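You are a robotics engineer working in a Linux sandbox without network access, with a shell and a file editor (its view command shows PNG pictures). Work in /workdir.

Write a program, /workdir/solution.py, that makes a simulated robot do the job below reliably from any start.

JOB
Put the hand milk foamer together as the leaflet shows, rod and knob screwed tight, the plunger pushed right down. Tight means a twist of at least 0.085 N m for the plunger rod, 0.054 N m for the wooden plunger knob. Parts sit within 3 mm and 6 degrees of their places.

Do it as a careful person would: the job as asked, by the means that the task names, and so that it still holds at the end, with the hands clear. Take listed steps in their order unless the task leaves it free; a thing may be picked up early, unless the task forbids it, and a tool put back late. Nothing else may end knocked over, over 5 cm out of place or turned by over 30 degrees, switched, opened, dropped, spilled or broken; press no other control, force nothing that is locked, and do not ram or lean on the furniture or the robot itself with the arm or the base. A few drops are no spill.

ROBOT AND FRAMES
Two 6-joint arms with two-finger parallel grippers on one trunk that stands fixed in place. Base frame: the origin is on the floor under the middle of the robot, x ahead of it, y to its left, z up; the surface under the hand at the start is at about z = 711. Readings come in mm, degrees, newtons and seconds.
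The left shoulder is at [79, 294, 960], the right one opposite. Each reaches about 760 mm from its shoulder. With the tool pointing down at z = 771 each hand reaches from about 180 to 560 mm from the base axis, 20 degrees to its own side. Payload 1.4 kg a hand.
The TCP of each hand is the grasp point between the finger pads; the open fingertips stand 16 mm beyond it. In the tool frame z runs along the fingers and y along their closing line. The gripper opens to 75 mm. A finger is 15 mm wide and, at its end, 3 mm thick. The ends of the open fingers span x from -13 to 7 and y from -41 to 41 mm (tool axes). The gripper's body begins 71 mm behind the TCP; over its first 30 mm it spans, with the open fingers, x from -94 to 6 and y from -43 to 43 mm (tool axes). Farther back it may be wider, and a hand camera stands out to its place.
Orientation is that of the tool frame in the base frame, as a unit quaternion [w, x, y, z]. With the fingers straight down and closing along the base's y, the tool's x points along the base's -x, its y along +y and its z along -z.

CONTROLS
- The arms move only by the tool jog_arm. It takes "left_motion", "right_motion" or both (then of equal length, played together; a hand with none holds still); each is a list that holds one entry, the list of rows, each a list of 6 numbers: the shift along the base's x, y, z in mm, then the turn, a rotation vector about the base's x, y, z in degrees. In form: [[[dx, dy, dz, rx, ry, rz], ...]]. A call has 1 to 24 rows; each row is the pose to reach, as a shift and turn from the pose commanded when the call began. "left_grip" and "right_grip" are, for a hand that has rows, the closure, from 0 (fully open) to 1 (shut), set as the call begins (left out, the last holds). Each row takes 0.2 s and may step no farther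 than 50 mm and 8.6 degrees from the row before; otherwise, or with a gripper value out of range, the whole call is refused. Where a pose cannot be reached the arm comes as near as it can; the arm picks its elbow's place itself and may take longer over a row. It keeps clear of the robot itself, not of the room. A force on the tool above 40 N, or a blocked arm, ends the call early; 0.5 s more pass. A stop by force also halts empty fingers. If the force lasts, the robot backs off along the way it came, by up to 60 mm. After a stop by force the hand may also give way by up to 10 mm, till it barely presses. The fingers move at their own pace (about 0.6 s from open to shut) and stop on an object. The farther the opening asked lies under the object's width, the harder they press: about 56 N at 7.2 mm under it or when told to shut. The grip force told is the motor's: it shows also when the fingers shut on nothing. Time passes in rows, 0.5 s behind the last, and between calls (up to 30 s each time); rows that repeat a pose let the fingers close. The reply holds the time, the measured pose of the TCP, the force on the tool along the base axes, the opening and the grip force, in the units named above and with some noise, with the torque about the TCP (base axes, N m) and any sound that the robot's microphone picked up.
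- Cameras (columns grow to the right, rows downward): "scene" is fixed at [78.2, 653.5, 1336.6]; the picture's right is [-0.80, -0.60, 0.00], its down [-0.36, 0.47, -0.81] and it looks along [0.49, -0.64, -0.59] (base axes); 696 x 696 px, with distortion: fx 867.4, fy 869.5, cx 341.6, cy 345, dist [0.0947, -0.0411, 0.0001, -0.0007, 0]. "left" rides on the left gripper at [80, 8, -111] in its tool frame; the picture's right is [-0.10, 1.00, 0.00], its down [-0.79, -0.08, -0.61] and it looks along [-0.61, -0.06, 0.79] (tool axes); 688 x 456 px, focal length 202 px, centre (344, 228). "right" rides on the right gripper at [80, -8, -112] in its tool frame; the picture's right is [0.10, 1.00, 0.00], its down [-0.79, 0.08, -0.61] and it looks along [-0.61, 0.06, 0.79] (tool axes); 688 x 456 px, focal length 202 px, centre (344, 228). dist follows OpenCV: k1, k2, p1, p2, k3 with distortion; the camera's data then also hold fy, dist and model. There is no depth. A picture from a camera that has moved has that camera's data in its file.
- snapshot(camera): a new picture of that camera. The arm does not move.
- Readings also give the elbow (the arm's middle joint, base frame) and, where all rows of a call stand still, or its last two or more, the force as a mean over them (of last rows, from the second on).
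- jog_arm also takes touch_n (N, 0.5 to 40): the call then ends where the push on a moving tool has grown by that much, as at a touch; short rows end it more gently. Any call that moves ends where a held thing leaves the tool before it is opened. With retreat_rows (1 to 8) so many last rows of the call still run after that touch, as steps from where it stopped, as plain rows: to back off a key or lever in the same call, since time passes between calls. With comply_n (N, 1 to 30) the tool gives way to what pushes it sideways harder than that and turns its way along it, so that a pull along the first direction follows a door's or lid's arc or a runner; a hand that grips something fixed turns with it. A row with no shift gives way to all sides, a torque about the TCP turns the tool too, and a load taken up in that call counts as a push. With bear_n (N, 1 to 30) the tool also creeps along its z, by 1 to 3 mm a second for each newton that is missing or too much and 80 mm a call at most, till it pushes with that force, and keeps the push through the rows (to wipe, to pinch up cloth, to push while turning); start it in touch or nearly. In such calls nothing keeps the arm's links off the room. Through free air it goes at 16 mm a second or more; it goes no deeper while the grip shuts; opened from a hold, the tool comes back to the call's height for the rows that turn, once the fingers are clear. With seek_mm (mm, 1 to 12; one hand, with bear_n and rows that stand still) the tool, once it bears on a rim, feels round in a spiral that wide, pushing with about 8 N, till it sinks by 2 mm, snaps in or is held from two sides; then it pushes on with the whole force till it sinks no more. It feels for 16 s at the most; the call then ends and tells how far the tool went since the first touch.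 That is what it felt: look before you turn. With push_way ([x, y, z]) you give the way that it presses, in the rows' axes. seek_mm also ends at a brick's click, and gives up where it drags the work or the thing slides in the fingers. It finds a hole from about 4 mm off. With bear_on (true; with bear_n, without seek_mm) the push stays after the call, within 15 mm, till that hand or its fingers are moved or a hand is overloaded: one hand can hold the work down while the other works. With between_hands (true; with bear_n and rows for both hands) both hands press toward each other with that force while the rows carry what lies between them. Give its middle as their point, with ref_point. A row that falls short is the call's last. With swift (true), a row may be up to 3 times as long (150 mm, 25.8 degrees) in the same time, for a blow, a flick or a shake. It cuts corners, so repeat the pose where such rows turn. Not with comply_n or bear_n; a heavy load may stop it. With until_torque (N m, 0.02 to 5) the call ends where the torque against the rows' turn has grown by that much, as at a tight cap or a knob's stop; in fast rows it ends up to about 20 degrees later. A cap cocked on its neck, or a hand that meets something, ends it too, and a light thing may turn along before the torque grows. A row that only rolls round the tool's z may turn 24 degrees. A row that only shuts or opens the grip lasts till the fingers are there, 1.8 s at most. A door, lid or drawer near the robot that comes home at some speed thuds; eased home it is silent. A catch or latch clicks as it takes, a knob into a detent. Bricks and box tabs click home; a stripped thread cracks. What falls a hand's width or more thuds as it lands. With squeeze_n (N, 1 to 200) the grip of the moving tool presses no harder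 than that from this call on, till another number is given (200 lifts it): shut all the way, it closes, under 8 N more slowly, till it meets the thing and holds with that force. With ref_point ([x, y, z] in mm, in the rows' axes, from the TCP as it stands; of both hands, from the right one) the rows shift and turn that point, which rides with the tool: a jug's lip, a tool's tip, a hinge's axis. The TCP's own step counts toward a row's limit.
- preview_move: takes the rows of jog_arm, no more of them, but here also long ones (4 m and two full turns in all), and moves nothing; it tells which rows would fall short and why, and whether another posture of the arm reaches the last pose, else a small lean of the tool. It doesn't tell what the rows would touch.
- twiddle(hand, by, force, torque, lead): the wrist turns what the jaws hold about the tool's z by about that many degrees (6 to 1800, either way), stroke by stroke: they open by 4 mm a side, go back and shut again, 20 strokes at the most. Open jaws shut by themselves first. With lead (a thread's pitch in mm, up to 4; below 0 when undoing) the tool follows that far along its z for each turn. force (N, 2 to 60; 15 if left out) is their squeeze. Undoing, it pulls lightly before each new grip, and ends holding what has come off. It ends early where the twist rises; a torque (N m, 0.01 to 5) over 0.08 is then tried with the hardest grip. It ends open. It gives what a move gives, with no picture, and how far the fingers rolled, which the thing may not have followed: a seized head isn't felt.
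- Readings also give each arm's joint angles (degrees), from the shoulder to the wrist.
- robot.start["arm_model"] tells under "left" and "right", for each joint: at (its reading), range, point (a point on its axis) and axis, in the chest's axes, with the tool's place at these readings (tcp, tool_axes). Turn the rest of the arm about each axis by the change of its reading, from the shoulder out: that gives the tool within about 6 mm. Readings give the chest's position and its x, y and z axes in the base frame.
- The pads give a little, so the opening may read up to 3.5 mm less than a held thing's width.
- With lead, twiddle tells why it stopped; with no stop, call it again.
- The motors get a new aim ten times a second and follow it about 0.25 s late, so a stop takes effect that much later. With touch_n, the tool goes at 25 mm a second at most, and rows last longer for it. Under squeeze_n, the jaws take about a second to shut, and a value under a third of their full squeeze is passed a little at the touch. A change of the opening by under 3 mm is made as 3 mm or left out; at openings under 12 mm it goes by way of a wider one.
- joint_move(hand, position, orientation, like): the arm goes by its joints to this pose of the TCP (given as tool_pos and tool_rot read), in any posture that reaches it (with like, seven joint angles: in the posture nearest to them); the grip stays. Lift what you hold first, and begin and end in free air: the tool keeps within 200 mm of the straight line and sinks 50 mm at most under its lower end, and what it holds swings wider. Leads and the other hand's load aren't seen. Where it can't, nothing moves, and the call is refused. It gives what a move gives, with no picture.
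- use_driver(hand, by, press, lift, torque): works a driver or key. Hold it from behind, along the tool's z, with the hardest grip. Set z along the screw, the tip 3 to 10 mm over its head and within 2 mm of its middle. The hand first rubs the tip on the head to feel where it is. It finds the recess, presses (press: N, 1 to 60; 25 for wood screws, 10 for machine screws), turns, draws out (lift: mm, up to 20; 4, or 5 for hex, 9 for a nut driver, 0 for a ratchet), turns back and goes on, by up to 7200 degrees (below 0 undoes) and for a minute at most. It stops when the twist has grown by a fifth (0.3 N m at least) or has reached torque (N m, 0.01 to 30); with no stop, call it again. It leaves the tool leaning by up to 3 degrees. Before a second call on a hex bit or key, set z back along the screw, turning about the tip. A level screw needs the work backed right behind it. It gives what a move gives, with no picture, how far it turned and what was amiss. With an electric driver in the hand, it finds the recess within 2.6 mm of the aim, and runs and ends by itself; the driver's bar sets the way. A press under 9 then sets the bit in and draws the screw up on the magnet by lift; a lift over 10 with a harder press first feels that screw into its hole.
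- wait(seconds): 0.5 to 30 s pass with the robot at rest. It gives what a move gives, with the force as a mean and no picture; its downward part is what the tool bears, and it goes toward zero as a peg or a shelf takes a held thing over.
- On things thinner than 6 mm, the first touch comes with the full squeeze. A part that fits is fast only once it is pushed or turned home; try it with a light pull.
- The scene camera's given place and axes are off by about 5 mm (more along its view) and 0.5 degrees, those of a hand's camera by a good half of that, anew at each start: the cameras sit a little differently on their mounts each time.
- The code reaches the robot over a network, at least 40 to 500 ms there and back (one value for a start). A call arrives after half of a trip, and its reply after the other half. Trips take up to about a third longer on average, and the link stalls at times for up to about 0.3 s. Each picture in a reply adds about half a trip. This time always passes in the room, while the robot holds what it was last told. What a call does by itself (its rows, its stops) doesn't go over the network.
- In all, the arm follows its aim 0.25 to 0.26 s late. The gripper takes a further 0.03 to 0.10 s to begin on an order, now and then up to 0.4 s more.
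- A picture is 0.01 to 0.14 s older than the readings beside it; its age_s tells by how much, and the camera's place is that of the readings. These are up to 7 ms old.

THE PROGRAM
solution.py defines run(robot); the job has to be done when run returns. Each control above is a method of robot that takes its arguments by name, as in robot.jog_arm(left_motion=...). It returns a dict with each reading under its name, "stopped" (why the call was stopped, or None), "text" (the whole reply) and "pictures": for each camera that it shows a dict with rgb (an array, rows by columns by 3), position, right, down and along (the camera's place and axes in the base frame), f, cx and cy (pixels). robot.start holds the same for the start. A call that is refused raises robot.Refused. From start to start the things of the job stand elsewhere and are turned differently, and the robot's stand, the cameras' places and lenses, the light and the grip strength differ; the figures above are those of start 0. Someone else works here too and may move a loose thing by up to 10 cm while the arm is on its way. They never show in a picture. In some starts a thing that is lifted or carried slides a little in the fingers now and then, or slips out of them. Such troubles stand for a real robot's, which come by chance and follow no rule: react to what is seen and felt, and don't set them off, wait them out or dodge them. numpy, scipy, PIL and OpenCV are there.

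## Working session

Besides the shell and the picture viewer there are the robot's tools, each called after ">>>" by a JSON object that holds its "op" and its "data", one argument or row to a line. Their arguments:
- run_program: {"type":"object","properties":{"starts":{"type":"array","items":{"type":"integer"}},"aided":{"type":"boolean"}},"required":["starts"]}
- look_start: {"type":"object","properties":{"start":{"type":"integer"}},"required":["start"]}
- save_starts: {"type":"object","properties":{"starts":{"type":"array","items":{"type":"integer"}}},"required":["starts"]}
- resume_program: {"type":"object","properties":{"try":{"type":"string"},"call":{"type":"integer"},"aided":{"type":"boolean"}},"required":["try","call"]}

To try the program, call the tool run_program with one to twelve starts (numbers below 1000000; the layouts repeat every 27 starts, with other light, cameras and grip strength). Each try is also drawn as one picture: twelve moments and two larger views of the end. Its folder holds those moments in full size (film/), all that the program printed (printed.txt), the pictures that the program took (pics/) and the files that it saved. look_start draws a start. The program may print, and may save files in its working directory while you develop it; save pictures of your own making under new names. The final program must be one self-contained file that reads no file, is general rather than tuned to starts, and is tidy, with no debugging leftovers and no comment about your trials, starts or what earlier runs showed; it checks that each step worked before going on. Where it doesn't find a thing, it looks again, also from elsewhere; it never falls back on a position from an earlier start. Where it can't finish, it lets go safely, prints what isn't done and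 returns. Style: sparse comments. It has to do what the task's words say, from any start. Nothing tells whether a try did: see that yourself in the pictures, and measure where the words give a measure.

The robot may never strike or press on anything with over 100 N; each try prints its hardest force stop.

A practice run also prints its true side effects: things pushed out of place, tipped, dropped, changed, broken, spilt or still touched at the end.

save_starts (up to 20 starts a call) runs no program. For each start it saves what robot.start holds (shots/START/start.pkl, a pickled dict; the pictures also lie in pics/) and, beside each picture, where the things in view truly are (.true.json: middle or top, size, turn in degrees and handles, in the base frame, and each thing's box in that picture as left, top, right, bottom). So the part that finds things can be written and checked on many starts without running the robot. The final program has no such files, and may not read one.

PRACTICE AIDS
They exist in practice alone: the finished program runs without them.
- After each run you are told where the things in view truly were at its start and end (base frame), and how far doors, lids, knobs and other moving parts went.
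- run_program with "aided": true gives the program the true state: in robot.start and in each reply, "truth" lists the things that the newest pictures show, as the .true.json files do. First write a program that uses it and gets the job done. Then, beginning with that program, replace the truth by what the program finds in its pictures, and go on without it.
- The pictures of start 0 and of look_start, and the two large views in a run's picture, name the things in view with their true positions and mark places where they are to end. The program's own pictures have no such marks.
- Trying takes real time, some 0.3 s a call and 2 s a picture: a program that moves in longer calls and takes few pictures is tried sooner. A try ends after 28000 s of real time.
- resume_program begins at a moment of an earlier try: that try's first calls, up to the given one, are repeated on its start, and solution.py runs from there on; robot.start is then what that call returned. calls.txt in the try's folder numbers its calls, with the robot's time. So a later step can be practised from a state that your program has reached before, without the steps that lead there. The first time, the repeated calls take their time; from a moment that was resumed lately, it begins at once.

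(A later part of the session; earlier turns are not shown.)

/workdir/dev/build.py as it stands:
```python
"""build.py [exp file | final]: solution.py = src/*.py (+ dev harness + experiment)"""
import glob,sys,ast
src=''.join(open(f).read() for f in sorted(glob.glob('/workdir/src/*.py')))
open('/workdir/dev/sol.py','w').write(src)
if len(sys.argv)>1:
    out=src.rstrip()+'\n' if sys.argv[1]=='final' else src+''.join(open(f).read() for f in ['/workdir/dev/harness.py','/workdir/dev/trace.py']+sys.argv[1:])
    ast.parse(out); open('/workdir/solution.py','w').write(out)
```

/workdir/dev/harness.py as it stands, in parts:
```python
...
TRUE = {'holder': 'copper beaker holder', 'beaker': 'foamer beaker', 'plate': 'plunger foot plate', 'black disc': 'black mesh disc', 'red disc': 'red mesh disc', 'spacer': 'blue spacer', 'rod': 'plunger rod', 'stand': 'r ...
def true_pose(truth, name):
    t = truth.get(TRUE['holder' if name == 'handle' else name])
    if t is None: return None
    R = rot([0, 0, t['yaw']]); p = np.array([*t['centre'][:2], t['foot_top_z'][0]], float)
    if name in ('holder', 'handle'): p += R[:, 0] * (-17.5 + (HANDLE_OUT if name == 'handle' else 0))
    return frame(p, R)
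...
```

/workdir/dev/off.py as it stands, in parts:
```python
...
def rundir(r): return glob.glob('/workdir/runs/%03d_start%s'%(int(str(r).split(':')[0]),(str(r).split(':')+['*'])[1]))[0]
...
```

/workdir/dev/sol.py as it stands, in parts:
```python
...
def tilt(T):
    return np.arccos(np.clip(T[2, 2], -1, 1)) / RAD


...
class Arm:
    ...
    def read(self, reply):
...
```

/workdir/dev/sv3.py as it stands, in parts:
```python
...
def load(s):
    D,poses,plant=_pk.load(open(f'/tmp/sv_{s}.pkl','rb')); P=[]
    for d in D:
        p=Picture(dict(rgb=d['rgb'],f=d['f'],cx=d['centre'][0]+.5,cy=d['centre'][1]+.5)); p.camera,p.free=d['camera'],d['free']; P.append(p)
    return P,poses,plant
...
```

>>> {"op": "run_program", "data": {
  "starts": [0,1,2,3,5,6,9,11,14,17,21,25],
  "aided": true
}}

```text
start 0: the program ran to its end; ended at 1298 s after 654 calls; force stops 0; side effects: none; picture: runs/032_start0/film.png
truly, at the start (base frame, mm): copper beaker holder middle [563.0, 164.0, 758.0], turned -8.0 degrees; foamer beaker middle [513.0, 299.0, 768.0], turned 4.0 degrees; plunger foot plate middle [420.0, 278.0, 729.0], turned 51.0 degrees; black mesh disc middle [422.0, 25.0, 735.0], turned -89.0 degrees; blue spacer middle [409.0, 109.0, 716.0], turned -12.0 degrees; red mesh disc middle [423.0, -67.0, 735.0], turned -89.0 degrees; copper foamer lid middle [520.0, 59.0, 724.0], turned -79.0 degrees; plunger rod middle [565.0, -12.0, 783.0], turned -90.0 degrees; wooden plunger knob middle [467.0, -151.0, 723.0], turned -9.0 degrees; disc rest middle [423.0, -21.0, 726.0], turned -89.0 degrees; pebble middle [588.0, -160.0, 797.0], turned -70.0 degrees; rod stand middle [565.0, -12.0, 722.0], turned -90.0 degrees; pebble middle [610.0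, -168.0, 797.0], turned -75.0 degrees; pebble middle [574.0, -119.0, 798.0], turned -61.0 degrees; bamboo plant middle [630.0, -137.0, 1018.0], turned -80.0 degrees; pebble middle [588.0, -100.0, 797.0], turned -4.0 degrees
truly, at the end (base frame, mm): copper beaker holder middle [475.0, 170.0, 758.0], turned -49.0 degrees; foamer beaker middle [462.0, 183.0, 774.0], turned -13.0 degrees; red mesh disc middle [462.0, 183.0, 747.0], turned 120.0 degrees; copper foamer lid middle [462.0, 183.0, 836.0], turned -71.0 degrees; plunger rod middle [462.0, 182.0, 816.0], turned -8.0 degrees; wooden plunger knob middle [462.0, 182.0, 887.0], turned 102.0 degrees; pebble middle [588.0, -160.0, 797.0], turned -70.0 degrees; pebble middle [574.0, -142.0, 798.0], turned 42.0 degrees; pebble middle [610.0, -168.0, 797.0], turned -75.0 degrees; pebble middle [574.0, -119.0, 798.0], turned -61.0 degrees; bamboo plant middle [630.0, -137.0, 1018.0], turned -80.0 degrees; disc rest middle [422.0, -21.0, 726.0], turned -89.0 degrees
ALL DONE
real 2664 sim 1298.1 calls 654

start 1: the program ran to its end; ended at 2759 s after 1222 calls; force stops 0; side effects: hf plate on the floor; hf coarse on the floor; hf fine on the floor; hf spacer on the floor; hf rod on the floor; picture: runs/032_start1/film.png
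truly, at the start (base frame, mm): copper beaker holder middle [614.0, 17.0, 758.0], turned 145.0 degrees; foamer beaker middle [614.0, 177.0, 768.0], turned -34.0 degrees; plunger foot plate middle [496.0, 32.0, 729.0], turned 47.0 degrees; black mesh disc middle [504.0, -105.0, 735.0], turned -95.0 degrees; blue spacer middle [483.0, 118.0, 716.0], turned -5.0 degrees; red mesh disc middle [495.0, -197.0, 735.0], turned -95.0 degrees; copper foamer lid middle [510.0, 221.0, 724.0], turned -148.0 degrees; plunger rod middle [618.0, -87.0, 783.0], turned -79.0 degrees; wooden plunger knob middle [512.0, -292.0, 723.0], turned -7.0 degrees
truly, at the end (base frame, mm): copper beaker holder middle [460.0, -382.0, 758.0], turned 99.0 degrees; foamer beaker middle [463.0, -399.0, 774.0], turned -120.0 degrees; blue spacer middle [388.0, 365.0, 5.0], turned -18.0 degrees; copper foamer lid middle [510.0, 221.0, 724.0], turned -148.0 degrees; wooden plunger knob middle [520.0, -319.0, 723.0], turned -21.0 degrees; disc rest middle [498.0, -152.0, 726.0], turned -95.0 degrees; pebble middle [624.0, -242.0, 798.0], turned 42.0 degrees; pebble middle [638.0, -260.0, 797.0], turned -70.0 degrees; pebble middle [624.0, -219.0, 798.0], turned -61.0 degrees; pebble middle [660.0, -268.0, 797.0], turned -75.0 degrees; bamboo plant middle [680.0, -237.0, 1018.0], turned -80.0 degrees; pebble middle [638.0, -200.0, 797.0], turned -4.0 degrees; pebble middle [682.0, -260.0, 798.0], turned -47.0 degrees; pebble middle [660.0, -193.0, 798.0], turned -12.0 degrees
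FAILED screwing the rod tight: the plate cannot be seen standing on the table
real 5354 sim 2758.9 calls 1222

start 2: the program ran to its end; ended at 1440 s after 720 calls; force stops 0; side effects: none; picture: runs/032_start2/film.png
truly, at the start (base frame, mm): copper beaker holder middle [538.0, 85.0, 758.0], turned 172.0 degrees; foamer beaker middle [560.0, 194.0, 768.0], turned -95.0 degrees; plunger foot plate middle [433.0, 84.0, 729.0], turned -92.0 degrees; black mesh disc middle [475.0, -85.0, 735.0], turned -91.0 degrees; blue spacer middle [409.0, -133.0, 716.0], turned -97.0 degrees; red mesh disc middle [473.0, -177.0, 735.0], turned -91.0 degrees; copper foamer lid middle [443.0, 183.0, 724.0], turned -123.0 degrees; plunger rod middle [600.0, -99.0, 783.0], turned -113.0 degrees; wooden plunger knob middle [491.0, -269.0, 723.0], turned -62.0 degrees; disc rest middle [474.0, -131.0, 726.0], turned -91.0 degrees; pebble middle [574.0, -219.0, 798.0], turned -61.0 degrees; pebble middle [588.0, -200.0, 797.0], turned -4.0 degrees; pebble middle [574.0, -242.0, 798.0], turned 42.0 degrees; bamboo plant middle [630.0, -237.0, 1018.0], turned -80.0 degrees; pebble middle [610.0, -193.0, 798.0], turned -12.0 degrees; pebble middle [588.0, -260.0, 797.0], turned -70.0 degrees
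truly, at the end (base frame, mm): copper beaker holder middle [406.0, -345.0, 758.0], turned 119.0 degrees; foamer beaker middle [414.0, -360.0, 774.0], turned -176.0 degrees; plunger foot plate middle [413.0, -360.0, 739.0], turned 17.0 degrees; black mesh disc middle [413.0, -361.0, 732.0], turned -46.0 degrees; blue spacer middle [413.0, -360.0, 740.0], turned 27.0 degrees; red mesh disc middle [413.0, -360.0, 747.0], turned -51.0 degrees; copper foamer lid middle [413.0, -359.0, 836.0], turned 145.0 degrees; plunger rod middle [413.0, -360.0, 816.0], turned -26.0 degrees; wooden plunger knob middle [413.0, -360.0, 887.0], turned 40.0 degrees; pebble middle [574.0, -242.0, 798.0], turned 42.0 degrees; pebble middle [588.0, -260.0, 797.0], turned -70.0 degrees; pebble middle [574.0, -219.0, 798.0], turned -61.0 degrees; pebble middle [610.0, -268.0, 797.0], turned -75.0 degrees; bamboo plant middle [630.0, -237.0, 1018.0], turned -80.0 degrees; pebble middle [588.0, -200.0, 797.0], turned -4.0 degrees; disc rest middle [473.0, -131.0, 726.0], turned -91.0 degrees
ALL DONE
real 3042 sim 1439.6 calls 720

start 3: the simulator could not run this start; take another

start 5: the simulator could not run this start; take another

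start 6: the simulator could not run this start; take another

start 9: the program ran to its end; ended at 1790 s after 990 calls; force stops 0; side effects: hf plate on the floor; hf coarse on the floor; hf fine on the floor; hf spacer on the floor; picture: runs/032_start9/film.png
truly, at the start (base frame, mm): copper beaker holder middle [560.0, 89.0, 758.0], turned -57.0 degrees; foamer beaker middle [597.0, 217.0, 768.0], turned -173.0 degrees; plunger foot plate middle [450.0, 76.0, 729.0], turned 5.0 degrees; black mesh disc middle [456.0, -78.0, 735.0], turned -90.0 degrees; blue spacer middle [397.0, 166.0, 716.0], turned -34.0 degrees; red mesh disc middle [456.0, -170.0, 735.0], turned -90.0 degrees; copper foamer lid middle [474.0, 223.0, 724.0], turned -80.0 degrees; plunger rod middle [585.0, -61.0, 783.0], turned -91.0 degrees; wooden plunger knob middle [450.0, -349.0, 723.0], turned 130.0 degrees; disc rest middle [456.0, -124.0, 726.0], turned -90.0 degrees; pebble middle [574.0, -169.0, 798.0], turned -61.0 degrees; pebble middle [574.0, -192.0, 798.0], turned 42.0 degrees; pebble middle [588.0, -150.0, 797.0], turned -4.0 degrees; bamboo plant middle [630.0, -187.0, 1018.0], turned -80.0 degrees; pebble middle [610.0, -143.0, 798.0], turned -12.0 degrees; pebble middle [588.0, -210.0, 797.0], turned -70.0 degrees
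truly, at the end (base frame, mm): copper beaker holder middle [448.0, 80.0, 758.0], turned 124.0 degrees; foamer beaker middle [458.0, 65.0, 774.0], turned -6.0 degrees; plunger foot plate middle [164.0, 47.0, 59.0], turned -173.0 degrees; black mesh disc middle [402.0, 52.0, 2.0], turned 151.0 degrees; blue spacer middle [324.0, 74.0, 5.0], turned -83.0 degrees; red mesh disc middle [267.0, 77.0, 2.0], turned 44.0 degrees; copper foamer lid middle [474.0, 223.0, 724.0], turned -80.0 degrees; plunger rod middle [412.0, 96.0, 775.0], turned 87.0 degrees; wooden plunger knob middle [450.0, -349.0, 723.0], turned 130.0 degrees; pebble middle [574.0, -192.0, 798.0], turned 42.0 degrees; pebble middle [588.0, -210.0, 797.0], turned -70.0 degrees; pebble middle [574.0, -169.0, 798.0], turned -61.0 degrees; pebble middle [610.0, -218.0, 797.0], turned -75.0 degrees; disc rest middle [435.0, -102.0, 726.0], turned -107.0 degrees; bamboo plant middle [630.0, -187.0, 1018.0], turned -80.0 degrees; pebble middle [588.0, -150.0, 797.0], turned -4.0 degrees
FAILED the rod on the stud: the fingers missed the rod
real 3940 sim 1789.5 calls 990

start 11: the simulator could not run this start; take another

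start 14: the simulator could not run this start; take another

start 17: the program ran to its end; ended at 1479 s after 745 calls; force stops 0; side effects: none; picture: runs/032_start17/film.png
truly, at the start (base frame, mm): copper beaker holder middle [574.0, -12.0, 758.0], turned -41.0 degrees; foamer beaker middle [591.0, 104.0, 768.0], turned -24.0 degrees; plunger foot plate middle [421.0, -24.0, 729.0], turned 98.0 degrees; black mesh disc middle [451.0, -105.0, 735.0], turned -92.0 degrees; blue spacer middle [480.0, 47.0, 716.0], turned -100.0 degrees; red mesh disc middle [447.0, -197.0, 735.0], turned -92.0 degrees; copper foamer lid middle [425.0, 143.0, 724.0], turned -115.0 degrees; plunger rod middle [565.0, -112.0, 783.0], turned -90.0 degrees; wooden plunger knob middle [454.0, -349.0, 723.0], turned -94.0 degrees; disc rest middle [449.0, -151.0, 726.0], turned -92.0 degrees; pebble middle [574.0, -242.0, 798.0], turned 42.0 degrees; pebble middle [588.0, -260.0, 797.0], turned -70.0 degrees; bamboo plant middle [630.0, -237.0, 1018.0], turned -80.0 degrees; pebble middle [610.0, -193.0, 798.0], turned -12.0 degrees; pebble middle [610.0, -268.0, 797.0], turned -75.0 degrees; pebble middle [632.0, -200.0, 798.0], turned -73.0 degrees
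truly, at the end (base frame, mm): copper beaker holder middle [423.0, -437.0, 758.0], turned -66.0 degrees; foamer beaker middle [415.0, -421.0, 774.0], turned -114.0 degrees; blue spacer middle [414.0, -423.0, 740.0], turned -30.0 degrees; red mesh disc middle [414.0, -422.0, 747.0], turned -63.0 degrees; copper foamer lid middle [415.0, -422.0, 836.0], turned 178.0 degrees; plunger rod middle [415.0, -422.0, 816.0], turned -15.0 degrees; wooden plunger knob middle [415.0, -422.0, 887.0], turned -30.0 degrees; disc rest middle [448.0, -152.0, 726.0], turned -92.0 degrees; bamboo plant middle [630.0, -237.0, 1018.0], turned -80.0 degrees; rod stand middle [560.0, -114.0, 722.0], turned -90.0 degrees
ALL DONE
real 2990 sim 1479.0 calls 745

start 21: the program ran to its end; ended at 2034 s after 840 calls; force stops 0; side effects: none; picture: runs/032_start21/film.png
truly, at the start (base frame, mm): copper beaker holder middle [501.0, -67.0, 758.0], turned -31.0 degrees; foamer beaker middle [507.0, 131.0, 768.0], turned -123.0 degrees; plunger foot plate middle [389.0, 17.0, 729.0], turned 157.0 degrees; black mesh disc middle [398.0, -131.0, 735.0], turned -90.0 degrees; blue spacer middle [347.0, -65.0, 716.0], turned -53.0 degrees; red mesh disc middle [398.0, -223.0, 735.0], turned -90.0 degrees; copper foamer lid middle [405.0, 157.0, 724.0], turned 126.0 degrees; plunger rod middle [515.0, -162.0, 783.0], turned -90.0 degrees; wooden plunger knob middle [368.0, -331.0, 723.0], turned -166.0 degrees; disc rest middle [398.0, -177.0, 726.0], turned -90.0 degrees; pebble middle [524.0, -292.0, 798.0], turned 42.0 degrees; pebble middle [538.0, -250.0, 797.0], turned -4.0 degrees; bamboo plant middle [580.0, -287.0, 1018.0], turned -80.0 degrees; pebble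 middle [538.0, -310.0, 797.0], turned -70.0 degrees; pebble middle [560.0, -243.0, 798.0], turned -12.0 degrees; pebble middle [560.0, -318.0, 797.0], turned -75.0 degrees
truly, at the end (base frame, mm): copper beaker holder middle [373.0, -437.0, 758.0], turned -96.0 degrees; foamer beaker middle [374.0, -419.0, 774.0], turned 132.0 degrees; black mesh disc middle [373.0, -419.0, 732.0], turned -73.0 degrees; red mesh disc middle [373.0, -420.0, 747.0], turned -97.0 degrees; copper foamer lid middle [373.0, -420.0, 836.0], turned 49.0 degrees; plunger rod middle [373.0, -420.0, 816.0], turned -29.0 degrees; wooden plunger knob middle [373.0, -420.0, 887.0], turned -151.0 degrees; pebble middle [524.0, -292.0, 798.0], turned 42.0 degrees; pebble middle [538.0, -310.0, 797.0], turned -70.0 degrees; pebble middle [524.0, -269.0, 798.0], turned -61.0 degrees; bamboo plant middle [580.0, -287.0, 1018.0], turned -80.0 degrees; pebble middle [560.0, -318.0, 797.0], turned -75.0 degrees; pebble middle [538.0, -250.0, 797.0], turned -4.0 degrees; disc rest middle [398.0, -177.0, 726.0], turned -91.0 degrees; pebble middle [582.0, -310.0, 798.0], turned -47.0 degrees; pebble middle [560.0, -243.0, 798.0], turned -12.0 degrees
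ALL DONE
real 3930 sim 2034.1 calls 840

start 25: the simulator could not run this start; take another
```

```bash
cd /workdir; for d in runs/032_*; do echo $d $(ls $d | wc -l) $(ls $d/pics 2>/dev/null| wc -l) $(tail -n1 $d/trace.txt 2>/dev/null | cut -c1-90) $(stat -c %y $d/trace.txt 2>/dev/null | cut -c12-19); done; free -m; python3 dev/cond.py 32 0,2,17,21,3,5,6,11,14,25 | cut -c1-420
```

```text
runs/032_start0 20 358 ALL DONE 05:06:26
runs/032_start1 17 928 FAILED screwing the rod tight: the plate cannot be seen standing on the table 05:51:02
runs/032_start11 5 18 == cp 0 0 finding the parts t=0 04:22:00
runs/032_start14 6 18 == cp 15 1 setting out the holder t=34.3 04:32:45
runs/032_start17 21 432 ALL DONE 05:12:07
runs/032_start2 21 418 ALL DONE 05:12:30
runs/032_start21 21 446 ALL DONE 05:27:44
runs/032_start25 5 18 == cp 0 0 finding the parts t=0 04:22:18
runs/032_start3 5 18 == cp 0 0 finding the parts t=0 04:22:16
runs/032_start5 6 18 == cp 15 1 setting out the holder t=39.2 04:33:11
runs/032_start6 5 18 == cp 0 0 finding the parts t=0 04:22:03
runs/032_start9 16 792 FAILED the rod on the stud: the fingers missed the rod 05:27:42
               total        used        free      shared  buff/cache   available
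Mem:            3984         259        3811          13          76        3725
Swap:              0           0           0
# 0 sv4 30:hol.l30 >(466,182,711) 62:bea.l15 p1 z5 m63| 101:bla.l0 
  [137] LOCATE black disc False 6 (421,277,720) s52 m28 @(420,276,720)
   p1 z9 m28| 148:spa.l0 p1 z14 m52| 182:red.l15 
  [218] JUMP plate (-5,-2,0) 0° s52 now (416,275,711) t0 @(418,277,711)
   p2 z24 m88| 229:rod.l45 C.21/.66[28] p1 z35 m89| ~210,l,0 ~110,l,20 .12r235 .15r233 414:pla.l15 p1 z5 m50| 456:lid.l15 p1 z73 m91| 495:kno.l30 C.00/.43[40] p1 z130 m100| ~210,l,0 .13r110 .11r110 
  ALL DONE
# 11 
# 14 sv4
# 17 sv3 27:hol.r45 >(417,-421,711) 61:bea.l30 >(414,60,711) 94:bea.r15 p1 z5 m69| 127:pla.r0 >(414,-291,711) 153:bla.r0 
  [192] LOCATE black disc False 6 (417,-289,720) s51 m41 @(414,-288,720)
   p1 z9 m41| 206:spa.r30 p1 z14 m71| 241:red.r0 p2 z24 m91| 281:rod.r30 C.19/.70[30] p1 z35 m84| ~210,r,0 ~70,r,20 
  [439] JUMP plate (-3,-4,0) 0° s43 now (400,-284,711) t0 @(400,-284,711)
   .23r283 .20r283 461:pla.r30 p1 z5 m-| 510:lid.r30 
  [513] JUMP lid (4,-1,-2) 3° s48 now (421,-419,896) t3 @(415,-417,898)
   p1 z73 m71| 549:kno.r0 C.26/.00[41] C.10/.69[45] p3 z130 m98| ~210,r,0 .11r345 .12r345 
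  ALL DONE
# 2 sv4 29:hol.r30 >(415,-360,711) 65:bea.l15 >(417,4,711) 92:bea.r15 p1 z5 m72| 122:pla.r15 >(412,-254,711) 145:bla.r0 p1 z9 m98| 171:spa.r0 p1 z14 m93| 203:red.r0 p1 z24 m92| 235:rod.r30 
  [266] JUMP plate (5,1,0) 0° s47 now (412,-251,711) t0 @(415,-253,711)t3
   C.08/.67[33] p2 z35 m75| ~210,r,0 ~70,r,20 .18r322 .26r321 448:pla.r15 p1 z5 m59| 489:lid.r45 p1 z73 m75| 
  [522] LOCATE knob True 1 (495,-324,711) s0 m0 @(499,-327,711)
  Setback: the knob is not where it was
   534:kno.r0 C.00/.00[41] C.00/.00[44] C.00/.00[43] p3 z130 m100| ~210,r,0 .10r66 .09r66 
  ALL DONE
# 21 sv4 25:hol.r30 >(375,-421,711) 57:bea.r45 p1 z5 m81| 100:pla.l0 >(364,-1,711) 124:bla.r0 p2 z9 m43| 172:spa.r0 p4 z14 m51| 240:red.r0 
  [330] JUMP plate (-3,-3,0) 0° s44 now (369,2,711) t0 @(369,3,711)
   p7 z24 m45| 339:rod.r30 C.10/.69[34] p1 z35 m89| ~210,l,0 ~60,l,20 .20r152 .14r151 
  [524] JUMP plate (-4,-4,0) 0° s45 now (353,7,711) t0 @(352,8,711)
   .18r150 537:pla.r15 p1 z5 m-| 582:lid.r30 p1 z73 m78| 622:kno.r0 C.00/.00[41] C.19/.00[42] C.00/.00[43] p4 z130 m98| ~210,r,0 .08r239 .14r238 
  ALL DONE
# 25 
# 3 
# 5 sv8
# 6 
```

```bash
cd /workdir; dmesg 2>/dev/null | grep -i "killed process" | cut -c1-170 | tail -8; python3 dev/cond.py 32 1,9 | cut -c1-330 | head -70
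```

```text
# 1 sv13 
  [18] JUMP holder (2,5,0) 0° s46 now (629,14,711) t0 @(628,7,711)
   32:hol.r45 
  [56] JUMP holder (-3,2,0) 0° s47 now (463,-398,711) t0 @(464,-400,711)
   >(464,-400,711) 66:bea.l45 >(583,2,711) 103:bea.r45 p1 z5 m83| 148:pla.r30 >(467,-267,711) 174:bla.r30 p4 z9 m66| 
  [276] JUMP spacer (8,8,-4) 9° s52 now (492,132,729) t9 @(485,119,733)
   276:spa.r45 TILT10 BR278:0/11 
  [312] LOCATE spacer False 6 (469,-262,725) s47 m33 @(456,-261,725)
   p1 z14 m33| 321:red.r0 p1 z14 m45| 350:rod.r45 
  [360] heard: thud, thud, thud
  [367] JUMP plate (-13,0,0) 0° s19 now (455,-262,711) t0 @(464,-263,711)t2
  [383] JUMP plate (-6,-2,0) 0° s19 now (451,-262,711) t0 @(461,-262,710)t5
  [394] JUMP plate (-6,-1,0) 0° s20 now (448,-262,711) t0 @(456,-264,710)t5
  [406] JUMP plate (-4,-1,0) 0° s19 now (448,-262,711) t0 @(454,-264,711)t5
  [411] JUMP plate (5,1,0) 0° s18 now (455,-259,711) t0 @(464,-261,710)t7
  [413] JUMP plate (4,2,0) 0° s16 now (462,-259,711) t0 @(472,-260,710)t8
  [425] JUMP plate (-5,-1,0) 0° s18 now (459,-260,711) t0 @(467,-262,710)t6
  [437] JUMP plate (8,1,0) 0° s17 now (472,-262,711) t0 @(477,-263,710)t8
  [451] JUMP plate (6,0,0) 0° s17 now (476,-262,711) t0 @(485,-263,710)t7
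  [501] JUMP plate (9,-1,0) 0° s20 now (503,-265,711) t0 @(508,-266,709)t10
  [511] JUMP plate (9,0,0) 0° s22 now (517,-264,711) t0 @(522,-266,710)t8
  [537] JUMP plate (5,2,0) 0° s23 now (528,-263,711) t0 @(532,-265,709)t9
  [559] JUMP plate (6,-2,0) 0° s24 now (531,-266,711) t0 @(534,-267,709)t9
  [561] JUMP plate (6,1,0) 0° s25 now (536,-265,711) t0 @(540,-267,709)t10
  [579] JUMP plate (8,1,0) 0° s26 now (541,-266,711) t0 @(545,-268,710)t9
  [581] JUMP plate (6,1,0) 0° s25 now (547,-265,711) t0 @(550,-268,709)t10
  [593] JUMP plate (-5,-1,0) 0° s23 now (537,-266,711) t0 @(543,-270,710)t7
  [605] JUMP plate (8,-2,0) 0° s24 now (541,-269,711) t0 @(545,-271,710)t9
  [616] JUMP plate (-4,-1,0) 0° s23 now (534,-269,711) t0 @(538,-272,710)t8
  [628] JUMP plate (6,2,0) 0° s23 now (539,-270,711) t0 @(543,-274,709)t10
  [648] JUMP plate (8,-1,0) 0° s24 now (550,-272,711) t0 @(555,-275,710)t8
  [652] JUMP plate (-2,3,0) 0° s23 now (550,-271,711) t0 @(553,-275,710)t8
  Setback: the rod does not go on the plate
  [657] JUMP plate (-8,1,0) 0° s30 now (542,-271,711) t0 @(541,-274,721)t4
   C.37/.32[26] 
  [735] JUMP plate (-16,0,0) 0° s14 now (519,-274,711) t0 @(521,-278,710)t5
  [752] JUMP plate (-14,0,0) 0° s21 now (503,-275,711) t0 @(510,-277,712)t7
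  [772] JUMP plate (-14,-1,0) 0° s19 now (491,-275,711) t0 @(493,-277,711)t7
  [789] JUMP plate (-12,0,0) 0° s19 now (478,-276,711) t0 @(480,-277,712)t7
  [807] JUMP plate (-15,-2,0) 0° s18 now (464,-275,711) t0 @(467,-277,710)t8
  [856] JUMP plate (-13,0,0) 0° s17 now (448,-275,711) t0 @(452,-277,710)t8
   C.39/.35[27] 
  [881] JUMP plate (-15,-2,0) 0° s20 now (434,-274,711) t0 @(437,-277,711)t8
  [934] JUMP plate (-9,0,0) 0° s21 now (421,-273,711) t0 @(424,-274,711)t9
  [950] JUMP plate (-16,-1,0) 0° s12 now (405,-275,711) t0 @(414,-273,705)t9
  [967] JUMP plate (-15,1,0) 0° s22 now (394,-270,711) t0 @(400,-272,709)t9
  [999] JUMP plate (-5,-1,0) 0° s26 now (384,-266,711) t0 @(386,-269,713)t10
  [1035] JUMP plate (-15,2,0) 0° s21 now (364,-259,711) t0 @(369,-261,710)t8
   C.37/.32[26] 
  [1071] right hand out of reach, approached as far as the arm can: row 1 (row 1: the arm would meet the robot's
  Setback: the right arm cannot reach
   BR1078:1/8 
  [1079] JUMP plate (9,-2,0) 0° s20 now (358,-251,711) t0 @(348,-243,731)t8
  [1090] JUMP plate (0,5,0) 0° s24 now (358,-244,711) t0 @(359,-247,714)t10
   C.16/.35[28] 
  [1106] heard: thud
  [1107] heard: thud
  [1109] LOCATE plate False 1 (360,-239,711) s0 m- @(747,-277,-11)t99
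  Setback: the plate is not where it was
   p27 z4 m17| 
  [1124] LOCATE plate False 6 (360,-239,711) s0 m- @(747,-277,-11)t99
  [1138] LOCATE plate False 6 (360,-239,711) s0 m- @(747,-277,-11)t99
  Setback: the plate cannot be seen standing on the table
  [1152] LOCATE plate False 6 (360,-239,711) s0 m- @(747,-277,-11)t99
  [1166] LOCATE plate False 6 (360,-239,711) s0 m- @(747,-277,-11)t99
  Setback: the plate cannot be seen standing on the table
  [1180] LOCATE plate False 6 (360,-239,711) s0 m- @(747,-277,-11)t99
  [1194] LOCATE plate False 6 (360,-239,711) s0 m- @(747,-277,-11)t99
  Setback: the plate cannot be seen standing on the table
  [1208] LOCATE plate False 6 (360,-239,711) s0 m- @(747,-277,-11)t99
```

```bash
cd /workdir; grep -n "" runs/032_start1/trace.txt | awk -F'[][]' '$2>=236 && $2<=372' | cut -d: -f2- | cut -c1-130; echo; python3 dev/cond.py 32 9 | grep -v "JUMP plate" | cut -c1-200 | head -24
```

```text
[242]  w0.3 bla b(-2.7,1.7,38.4) t(-2,1,38) m75,79 s47 @(467,-267,711)
[252]  w1.2 bla b(-0.8,1.3,35.2) t(-1,1,35) m78,81 s42 @(467,-267,711)
[254]  w1.2 bla b(-1.2,0.8,31.2) t(0,0,30) m77,73 s41 @(467,-266,711)
[256]  w1.5 bla b(0.4,0.5,16.6) t(1,1,17) m73,64 s29 @(467,-265,711)
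[259] fitted black disc (-0.1,0.1,8.6) t(1,1,9) m66 @(468,-264,720)
[276] JUMP spacer (8,8,-4) 9° s52 now (492,132,729) t9 @(485,119,733)
[276] took spacer spa r45 w 16.8 tilt10 m95 s52 @(485,119,733)
[278] brought (467,-259,764) tilt0 m91 s47 @(455,-259,764)t11
[287]  w0.3 spa b(-0.1,-0.2,38.4) t(-11,2,37) m74,56 s47 @(467,-265,711)
[289]  w1.2 spa b(-1.0,0.5,32.2) t(-12,3,31) m88,72 s47 @(468,-265,711)
[291]  w1.2 spa b(-5.0,0.0,25.9) t(-15,2,25) m71,43 s42 @(468,-265,711)
[293]  w1.5 spa b(-0.1,0.2,14.9) t(-12,4,14) m62,51 s33 @(468,-265,711)
[312] LOCATE spacer False 6 (469,-262,725) s47 m33 @(456,-261,725)
[312] fitted spacer (0.0,0.0,13.7) t(-12,4,14) m33 @(456,-261,725)
[321] took red disc red r0 w 51.0 tilt0 m77 s46 @(493,-198,754)
[323] brought (468,-259,769) tilt1 m80 s56 @(467,-261,767)
[331]  w0.3 red b(-0.2,-0.2,39.2) t(0,2,36) m76,37 s43 @(468,-265,711)
[333]  w1.2 red b(-0.2,-0.9,33.2) t(0,1,30) m80,64 s41 @(468,-265,711)
[335]  w1.2 red b(0.2,-1.2,28.9) t(-1,0,26) m81,67 s38 @(468,-264,711)
[338] fitted red disc (0.0,0.0,23.7) t(0,0,14) m45 @(468,-264,725)t17
[350] took rod rod r45 w 5.0 tilt2 m81 s55 @(614,-88,733)t1
[352] brought (462,-261,763) tilt1 m80 s53 @(463,-264,763)
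  [360] heard: thud, thud, thud
[367] JUMP plate (-13,0,0) 0° s19 now (455,-262,711) t0 @(464,-263,711)t2
[367]  w0.3 rod b(3.6,-1.0,36.4) t(-3,-1,36) m67,40 s19 @(464,-263,711)t2

# 9 sv10 24:hol.l30 >(417,2,711) 60:bea.l30 p1 z5 m68| 101:pla.l45 >(414,-275,711) 129:bla.r30 
   p1 z9 m89| 153:spa.r30 p1 z14 m82| 188:red.r0 p1 z24 m77| 218:rod.r45 
  Setback: the rod does not go on the plate
   BR609:9/11 
  [618] heard: thud, thud
   >(403,95,711) 
  [630] JUMP rod (-3,-2,0) 0° s35 now (403,93,711) t0 @(403,95,711)
   644:rod.l0 >(403,92,711) 670:rod.l0 >(405,96,711) 
  Setback: the rod cannot be brought to its place
   697:rod.l0 >(405,96,711) 725:rod.l0 >(400,97,711) 
  [759] JUMP rod (11,-6,-7) 6° s35 now (413,88,726) t6 @(400,97,732)
   759:rod.l0 >(407,109,711) 
  Setback: the rod cannot be brought to its place
  [772] JUMP rod (-1,10,0) 0° s38 now (408,106,711) t0 @(407,109,711)
  [785] JUMP rod (23,-13,-4) 15° s45 now (428,95,728) t15 @(405,111,732)t1
   785:rod.l0 TILT16 
  [787] JUMP rod (13,21,10) 15° s46 now (410,121,742) t15 @(402,106,743)t17
   BR787:18/17 >(406,97,711) 
  [801] JUMP rod (-1,4,0) 0° s38 now (404,95,711) t0 @(406,97,711)
   814:rod.l0 >(404,98,711) 836:rod.l0 >(410,96,711) 
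  Setback: the rod cannot be brought to its place
   863:rod.l0 
  [876] JUMP rod (7,-3,0) 0° s42 now (416,89,711) t0 @(407,104,711)
   >(407,104,711) 
```

```bash
cd /workdir; python3 dev/lv.py 32:1,272,4,spacer 32:1,276,4,spacer 32:1,278,4,spacer 32:1,298,3,spacer 32:1,335,3,plate 32:1,341,3,plate
```

```text
(no output)
```

View /workdir/view/a.png

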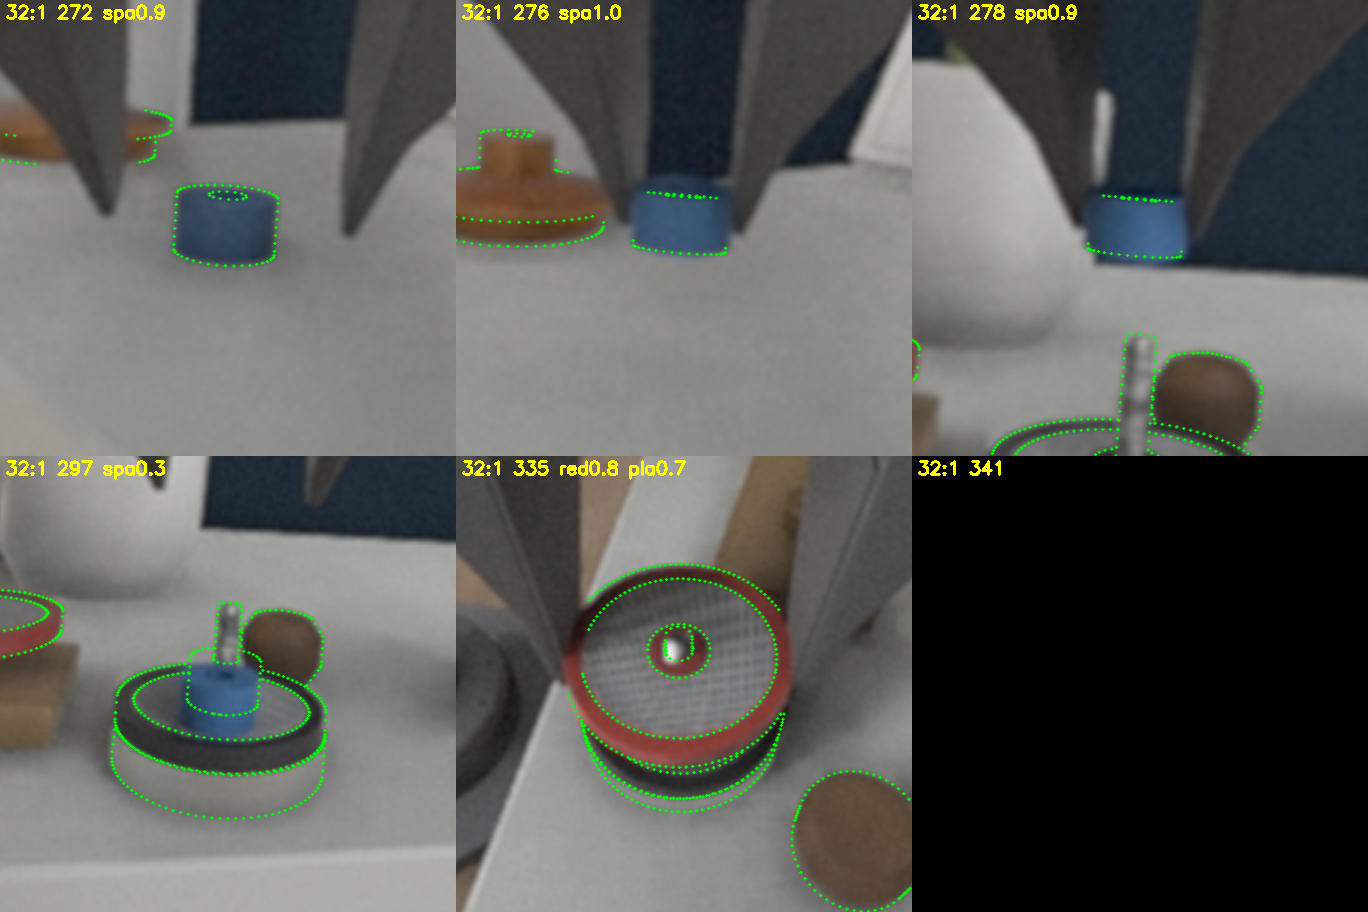

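```bash
cd /workdir; awk -F'[][]' '$2>=205 && $2<=620' runs/032_start9/trace.txt | grep -v "w0.7" | cut -c1-100 | sed 's/ rod / /' | awk 'NR<48 || NR%4==0' | head -90
```

```text
[205]  w1.2 red b(-2.2,-0.2,28.8) t(-1,0,27) m93,65 s31 @(413,-280,711)
[208] fitted red disc (-0.2,0.0,23.3) t(-1,0,24) m77 @(412,-280,735)
[218] took rod r45 w 5.0 tilt1 m80 s53 @(581,-63,734)t1
[221] brought (404,-287,758) tilt2 m96 s61 @(405,-282,758)t1
[236]  w0.3 b(-7.2,-0.9,37.0) t(-4,0,36) m85,62 s53 @(413,-281,711)t2
[254] JUMP plate (7,0,0) 0° s48 now (422,-285,711) t0 @(420,-280,710)t4
[254]  w1.2 b(-9.7,-1.1,37.2) t(-7,0,37) m83,49 s48 @(420,-280,710)t4
[272] JUMP plate (9,0,0) 0° s45 now (428,-284,711) t0 @(426,-279,710)t6
[272]  w0.3 b(-11.2,-1.4,37.7) t(-8,-1,37) m81,42 s45 @(426,-279,710)t6
[283] JUMP plate (15,1,0) 0° s43 now (443,-283,711) t0 @(442,-277,710)t7
[283]  w1.2 b(-11.7,-1.6,37.9) t(-11,-1,37) m82,43 s43 @(442,-277,710)t7
[296] JUMP plate (11,1,0) 0° s43 now (456,-281,711) t0 @(454,-277,710)t6
[296]  w0.3 b(-11.3,-1.5,37.5) t(-9,0,37) m82,50 s43 @(454,-277,710)t6
[308] JUMP plate (14,1,0) 0° s41 now (470,-280,711) t0 @(469,-274,710)t7
[308]  w1.2 b(-10.6,-1.6,37.3) t(-10,-1,37) m81,37 s41 @(469,-274,710)t7
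[310] JUMP plate (-4,-1,0) 0° s42 now (467,-280,711) t0 @(464,-276,711)t6
[321] JUMP plate (11,2,0) 0° s39 now (478,-278,711) t0 @(472,-274,711)t6
[321]  w0.3 b(-13.0,-2.0,39.3) t(-9,-1,38) m82,57 s39 @(472,-274,711)t6
[335] JUMP plate (12,1,0) 0° s40 now (490,-277,711) t0 @(489,-272,710)t7
[335]  w1.2 b(-10.5,-1.7,36.4) t(-11,-1,38) m82,37 s40 @(489,-272,710)t7
[337]  w1.2 b(-10.8,-1.7,36.5) t(-11,0,38) m80,39 s39 @(492,-272,710)t8
[339] JUMP plate (-4,-1,0) 0° s39 now (490,-277,711) t0 @(486,-272,711)t7
[352] JUMP plate (14,3,0) 0° s41 now (503,-273,711) t0 @(500,-269,713)t6
[352]  w0.3 b(-12.1,-1.7,38.8) t(-9,-1,37) m80,61 s41 @(500,-269,713)t6
[370]  w1.2 b(-7.1,-1.3,34.0) t(-6,-1,37) m83,53 s46 @(505,-268,710)t4
[386] JUMP plate (8,1,0) 0° s41 now (517,-272,711) t0 @(513,-268,714)t5
[386]  w0.3 b(-9.8,-1.5,37.3) t(-7,-1,37) m81,73 s41 @(513,-268,714)t5
[394] JUMP plate (7,2,0) 0° s46 now (525,-270,711) t0 @(524,-267,711)t5
[394]  w1.2 b(-6.7,-1.2,33.7) t(-7,0,36) m83,58 s46 @(524,-267,711)t5
[406] JUMP plate (8,1,0) 0° s42 now (529,-271,711) t0 @(524,-266,716)t5
[406]  w0.3 b(-11.1,-1.5,39.1) t(-7,0,37) m82,72 s42 @(524,-266,716)t5
[419]  w1.2 b(-5.6,-1.2,32.7) t(-6,-1,37) m80,53 s44 @(531,-264,710)t4
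[436] JUMP plate (12,1,0) 0° s41 now (544,-268,711) t0 @(538,-264,716)t4
[436]  w0.3 b(-9.9,-1.5,38.3) t(-5,0,37) m79,69 s41 @(538,-264,716)t4
[452] JUMP plate (6,2,0) 0° s50 now (550,-266,711) t0 @(547,-262,712)t3
[452]  w1.2 b(-4.8,-1.0,32.5) t(-4,-1,36) m80,63 s50 @(547,-262,712)t3
[464] JUMP plate (9,2,0) 0° s44 now (556,-265,711) t0 @(548,-260,717)t3
[464]  w0.3 b(-9.2,-1.4,38.2) t(-4,-1,36) m81,69 s44 @(548,-260,717)t3
[472] JUMP plate (4,2,0) 0° s49 now (560,-262,711) t0 @(557,-258,713)t2
[472]  w1.2 b(-4.8,-1.1,33.0) t(-4,-1,35) m71,66 s49 @(557,-258,713)t2
[485] JUMP plate (9,0,0) 0° s44 now (568,-263,711) t0 @(560,-258,718)t3
[485]  w0.3 b(-8.6,-1.6,38.2) t(-3,-1,36) m68,70 s44 @(560,-258,718)t3
[497]  w1.2 b(-4.3,-1.0,33.0) t(-3,-1,36) m63,59 s30 @(567,-257,713)t2
[514] JUMP plate (7,1,0) 0° s45 now (577,-260,711) t0 @(569,-253,718)
[514]  w0.3 b(-6.3,-0.8,36.3) t(0,0,35) m66,67 s45 @(569,-253,718)
[532]  w1.2 b(-3.7,-0.9,33.6) t(2,0,35) m68,71 s35 @(573,-250,715)t1
[543] JUMP plate (5,0,0) 0° s46 now (579,-255,711) t0 @(571,-250,720)
[543]  w0.3 b(-6.9,-1.1,37.8) t(0,0,35) m68,62 s46 @(571,-250,720)
[588] JUMP plate (12,2,0) 0° s40 now (588,-251,711) t0 @(579,-247,721)t2
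  [618] heard: thud, thud
```

```bash
cd /workdir; cat > dev/seq.py <<'E'
"""seq.py run:start lo hi held target: believed and true relative positions at each look, and the calls between"""
import sys
exec(open('/workdir/dev/off.py').read().split("\nif __na"+"me__")[0])
r,lo,hi,a,b=sys.argv[1:6]; log,L=_pk.load(open(rundir(r)+'/log.pkl','rb')); L={l['n']:l for l in L}; truth={}
f=lambda v:'('+','.join('%.1f'%x for x in v)+')'
for n,name,kw,rep in log:
    for t in rep.get('truth') or []: truth[t['name']]=t
    if not int(lo)<=n<=int(hi): continue
    if name=='jog_arm':
        side='left' if 'left_motion' in kw else 'right'; rows=kw[side+'_motion'][0]
        print(n,' jog',len(rows),f(rows[-1][:3]),'pos',f(rep[side+'_tool_pos']),'F',f(rep[side+'_wrist_force']),'q',f(np.delete(rep[side+'_joint angles'],2)[1:4]))
    elif n in L:
        l=L[n]; A,B=l['poses'][a],l['poses'][b]; TA,TB=true_pose(truth,a),true_pose(truth,b)
        print(n,'LOOK b',f(A[:3,3]-B[:3,3]),'t',f(TA[:3,3]-TB[:3,3]),'tilts %.0f/%s %.0f/%s'%(tilt(A),truth[TRUE[a]].get('tilt'),tilt(B),truth[TRUE[b]].get('tilt')),'tgt',f(B[:3,3]),f(TB[:3,3]),'m',*('%.2f'%l['seen'].get(k,-1) for k in (a,b)))
E
python3 dev/seq.py 32:9 218 256 rod plate
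```

```text
218 LOOK b (167.2,217.5,22.9) t (168.0,217.0,23.0) tilts 1/1 0/0 tgt (414.2,-284.9,711.1) (413.0,-280.0,711.0) m 0.80 -1.00
219  jog 24 (-174.2,-215.2,17.5) pos (404.2,-283.8,863.5) F (-1.7,-0.9,-0.2) q (-0.2,139.9,0.2)
220  jog 2 (-0.9,1.1,1.6) pos (404.0,-283.0,863.5) F (-1.3,0.1,-1.0) q (-0.2,140.0,0.1)
221 LOOK b (-10.8,-1.6,47.1) t (-8.0,-2.0,47.0) tilts 2/1 0/0 tgt (414.3,-284.9,711.1) (413.0,-280.0,711.0) m 0.96 0.66
222 LOOK b (-10.8,-1.6,47.2) t (-8.0,-2.0,47.0) tilts 2/1 0/0 tgt (414.3,-285.0,711.1) (413.0,-280.0,711.0) m 0.96 0.57
223  jog 7 (-1.0,0.9,-16.6) pos (408.4,-281.5,853.4) F (-0.5,0.7,-0.7) q (1.9,141.6,-5.0)
224 LOOK b (-3.8,0.2,37.4) t (-2.0,0.0,37.0) tilts 1/0 0/0 tgt (414.3,-285.0,711.1) (413.0,-280.0,711.0) m 0.96 0.59
225  jog 7 (0.7,-0.2,-0.4) pos (409.1,-281.5,851.6) F (0.8,0.1,-0.4) q (2.4,141.6,-5.4)
226  jog 7 (1.1,0.1,3.1) pos (407.8,-281.5,852.2) F (0.9,-0.1,-0.5) q (2.0,141.7,-5.1)
227  jog 6 (0.7,-0.8,1.7) pos (408.5,-282.0,854.1) F (1.1,0.0,-0.4) q (1.8,141.7,-5.1)
228 LOOK b (-3.7,-0.8,38.1) t (-2.0,0.0,35.0) tilts 1/1 0/1 tgt (414.3,-285.0,711.1) (414.0,-281.0,713.0) m 0.85 0.32
229  jog 7 (-1.1,1.4,-4.0) pos (407.3,-281.6,851.7) F (-0.6,0.0,-0.2) q (2.0,141.8,-5.1)
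230  jog 6 (-0.1,-1.3,3.2) pos (406.1,-282.8,852.0) F (1.6,0.6,-1.7) q (1.6,142.3,-5.6)
231 LOOK b (-6.6,-0.7,36.0) t (-2.0,0.0,35.0) tilts 1/1 0/1 tgt (414.3,-285.0,711.1) (411.0,-281.0,711.0) m 0.83 0.32
232  jog 6 (-0.4,-0.2,-0.1) pos (405.9,-282.8,851.9) F (0.6,0.1,-1.6) q (1.6,142.5,-5.7)
233 LOOK b (-7.3,-0.1,36.1) t (-2.0,0.0,35.0) tilts 2/1 0/1 tgt (414.3,-285.0,711.1) (411.0,-280.0,711.0) m 0.85 0.17
234  jog 6 (-0.2,-0.4,-0.3) pos (405.9,-282.4,852.6) F (1.0,-0.5,-0.6) q (1.2,143.1,-6.6)
235 LOOK b (-6.9,-1.0,37.0) t (-3.0,0.0,35.0) tilts 2/2 0/2 tgt (414.3,-285.1,711.1) (413.0,-281.0,712.0) m 0.85 0.57
236 LOOK b (-7.2,-0.9,37.0) t (-4.0,0.0,36.0) tilts 2/2 0/2 tgt (414.5,-285.2,711.1) (413.0,-281.0,711.0) m 0.85 0.62
237  jog 6 (0.1,0.7,-0.2) pos (405.4,-283.3,852.6) F (0.5,0.4,-1.8) q (0.9,143.7,-7.4)
238 LOOK b (-8.1,-1.0,37.2) t (-4.0,-1.0,36.0) tilts 2/3 0/3 tgt (414.5,-285.2,711.1) (413.0,-281.0,711.0) m 0.85 0.60
239  jog 6 (-0.6,0.0,-2.6) pos (407.1,-282.8,851.9) F (0.1,-0.5,-0.6) q (1.2,144.0,-8.5)
240 LOOK b (-6.2,-1.3,36.7) t (-5.0,-1.0,36.0) tilts 2/3 0/3 tgt (414.6,-285.2,711.1) (416.0,-281.0,711.0) m 0.89 0.21
241  jog 6 (0.7,0.8,2.3) pos (407.1,-281.5,851.6) F (0.0,-0.2,-1.2) q (1.1,144.7,-9.7)
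242 LOOK b (-5.1,-0.2,36.7) t (-5.0,-1.0,36.0) tilts 1/4 0/4 tgt (414.6,-285.2,711.1) (417.0,-280.0,711.0) m 0.89 0.20
243  jog 6 (-0.2,0.1,-0.2) pos (406.5,-282.6,852.0) F (0.3,0.6,-0.3) q (0.8,145.1,-10.1)
244 LOOK b (-5.2,-0.5,37.2) t (-6.0,-1.0,36.0) tilts 1/4 0/4 tgt (414.6,-285.2,711.1) (417.0,-280.0,711.0) m 0.86 0.18
245  jog 6 (0.8,-0.7,-0.1) pos (406.7,-282.1,852.2) F (0.2,-0.2,-0.4) q (0.8,145.1,-10.2)
246 LOOK b (-4.9,-0.4,37.5) t (-6.0,0.0,36.0) tilts 1/4 0/4 tgt (414.6,-285.1,711.1) (418.0,-280.0,711.0) m 0.86 0.35
247  jog 5 (-1.0,0.0,-0.4) pos (406.1,-281.3,851.5) F (1.2,-0.3,0.4) q (0.8,145.2,-10.3)
248 LOOK b (-5.7,0.1,36.9) t (-6.0,0.0,37.0) tilts 1/4 0/4 tgt (414.6,-285.2,711.1) (417.0,-280.0,710.0) m 0.89 0.19
249  jog 6 (-0.1,-0.1,0.2) pos (405.8,-281.3,851.8) F (0.9,-0.5,-0.5) q (0.6,145.4,-10.4)
250 LOOK b (-5.7,-0.1,37.5) t (-7.0,-1.0,36.0) tilts 1/4 0/4 tgt (414.6,-285.2,711.1) (418.0,-280.0,711.0) m 0.88 0.33
251  jog 6 (-1.0,0.4,-2.7) pos (407.1,-282.0,851.6) F (-0.8,0.4,0.8) q (0.9,145.5,-11.1)
252 LOOK b (-3.8,-0.3,37.3) t (-6.0,-1.0,37.0) tilts 1/5 0/5 tgt (414.6,-285.2,711.1) (419.0,-280.0,710.0) m 0.87 0.09
253  jog 7 (-1.2,-0.3,-6.4) pos (407.6,-281.7,851.3) F (-1.9,-0.4,3.3) q (1.0,145.5,-11.3)
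254 LOOK b (-9.7,-1.1,37.2) t (-7.0,0.0,37.0) tilts 1/5 0/4 tgt (421.0,-284.3,711.1) (420.0,-280.0,710.0) m 0.83 0.49
255  jog 7 (-0.4,0.2,10.3) pos (404.7,-281.4,853.7) F (1.0,0.1,-1.9) q (0.0,145.6,-10.1)
256 LOOK b (-11.4,-1.1,39.2) t (-5.0,0.0,37.0) tilts 1/4 0/4 tgt (419.0,-284.3,711.1) (415.0,-280.0,712.0) m 0.85 0.62
```

```bash
cd /workdir; python3 dev/lv.py 32:9,224,3,rod 32:9,231,3,rod 32:9,252,3,rod 32:9,224,3,rod,n 32:9,231,3,rod,n 32:9,252,3,rod,n
```

```text
(no output)
```

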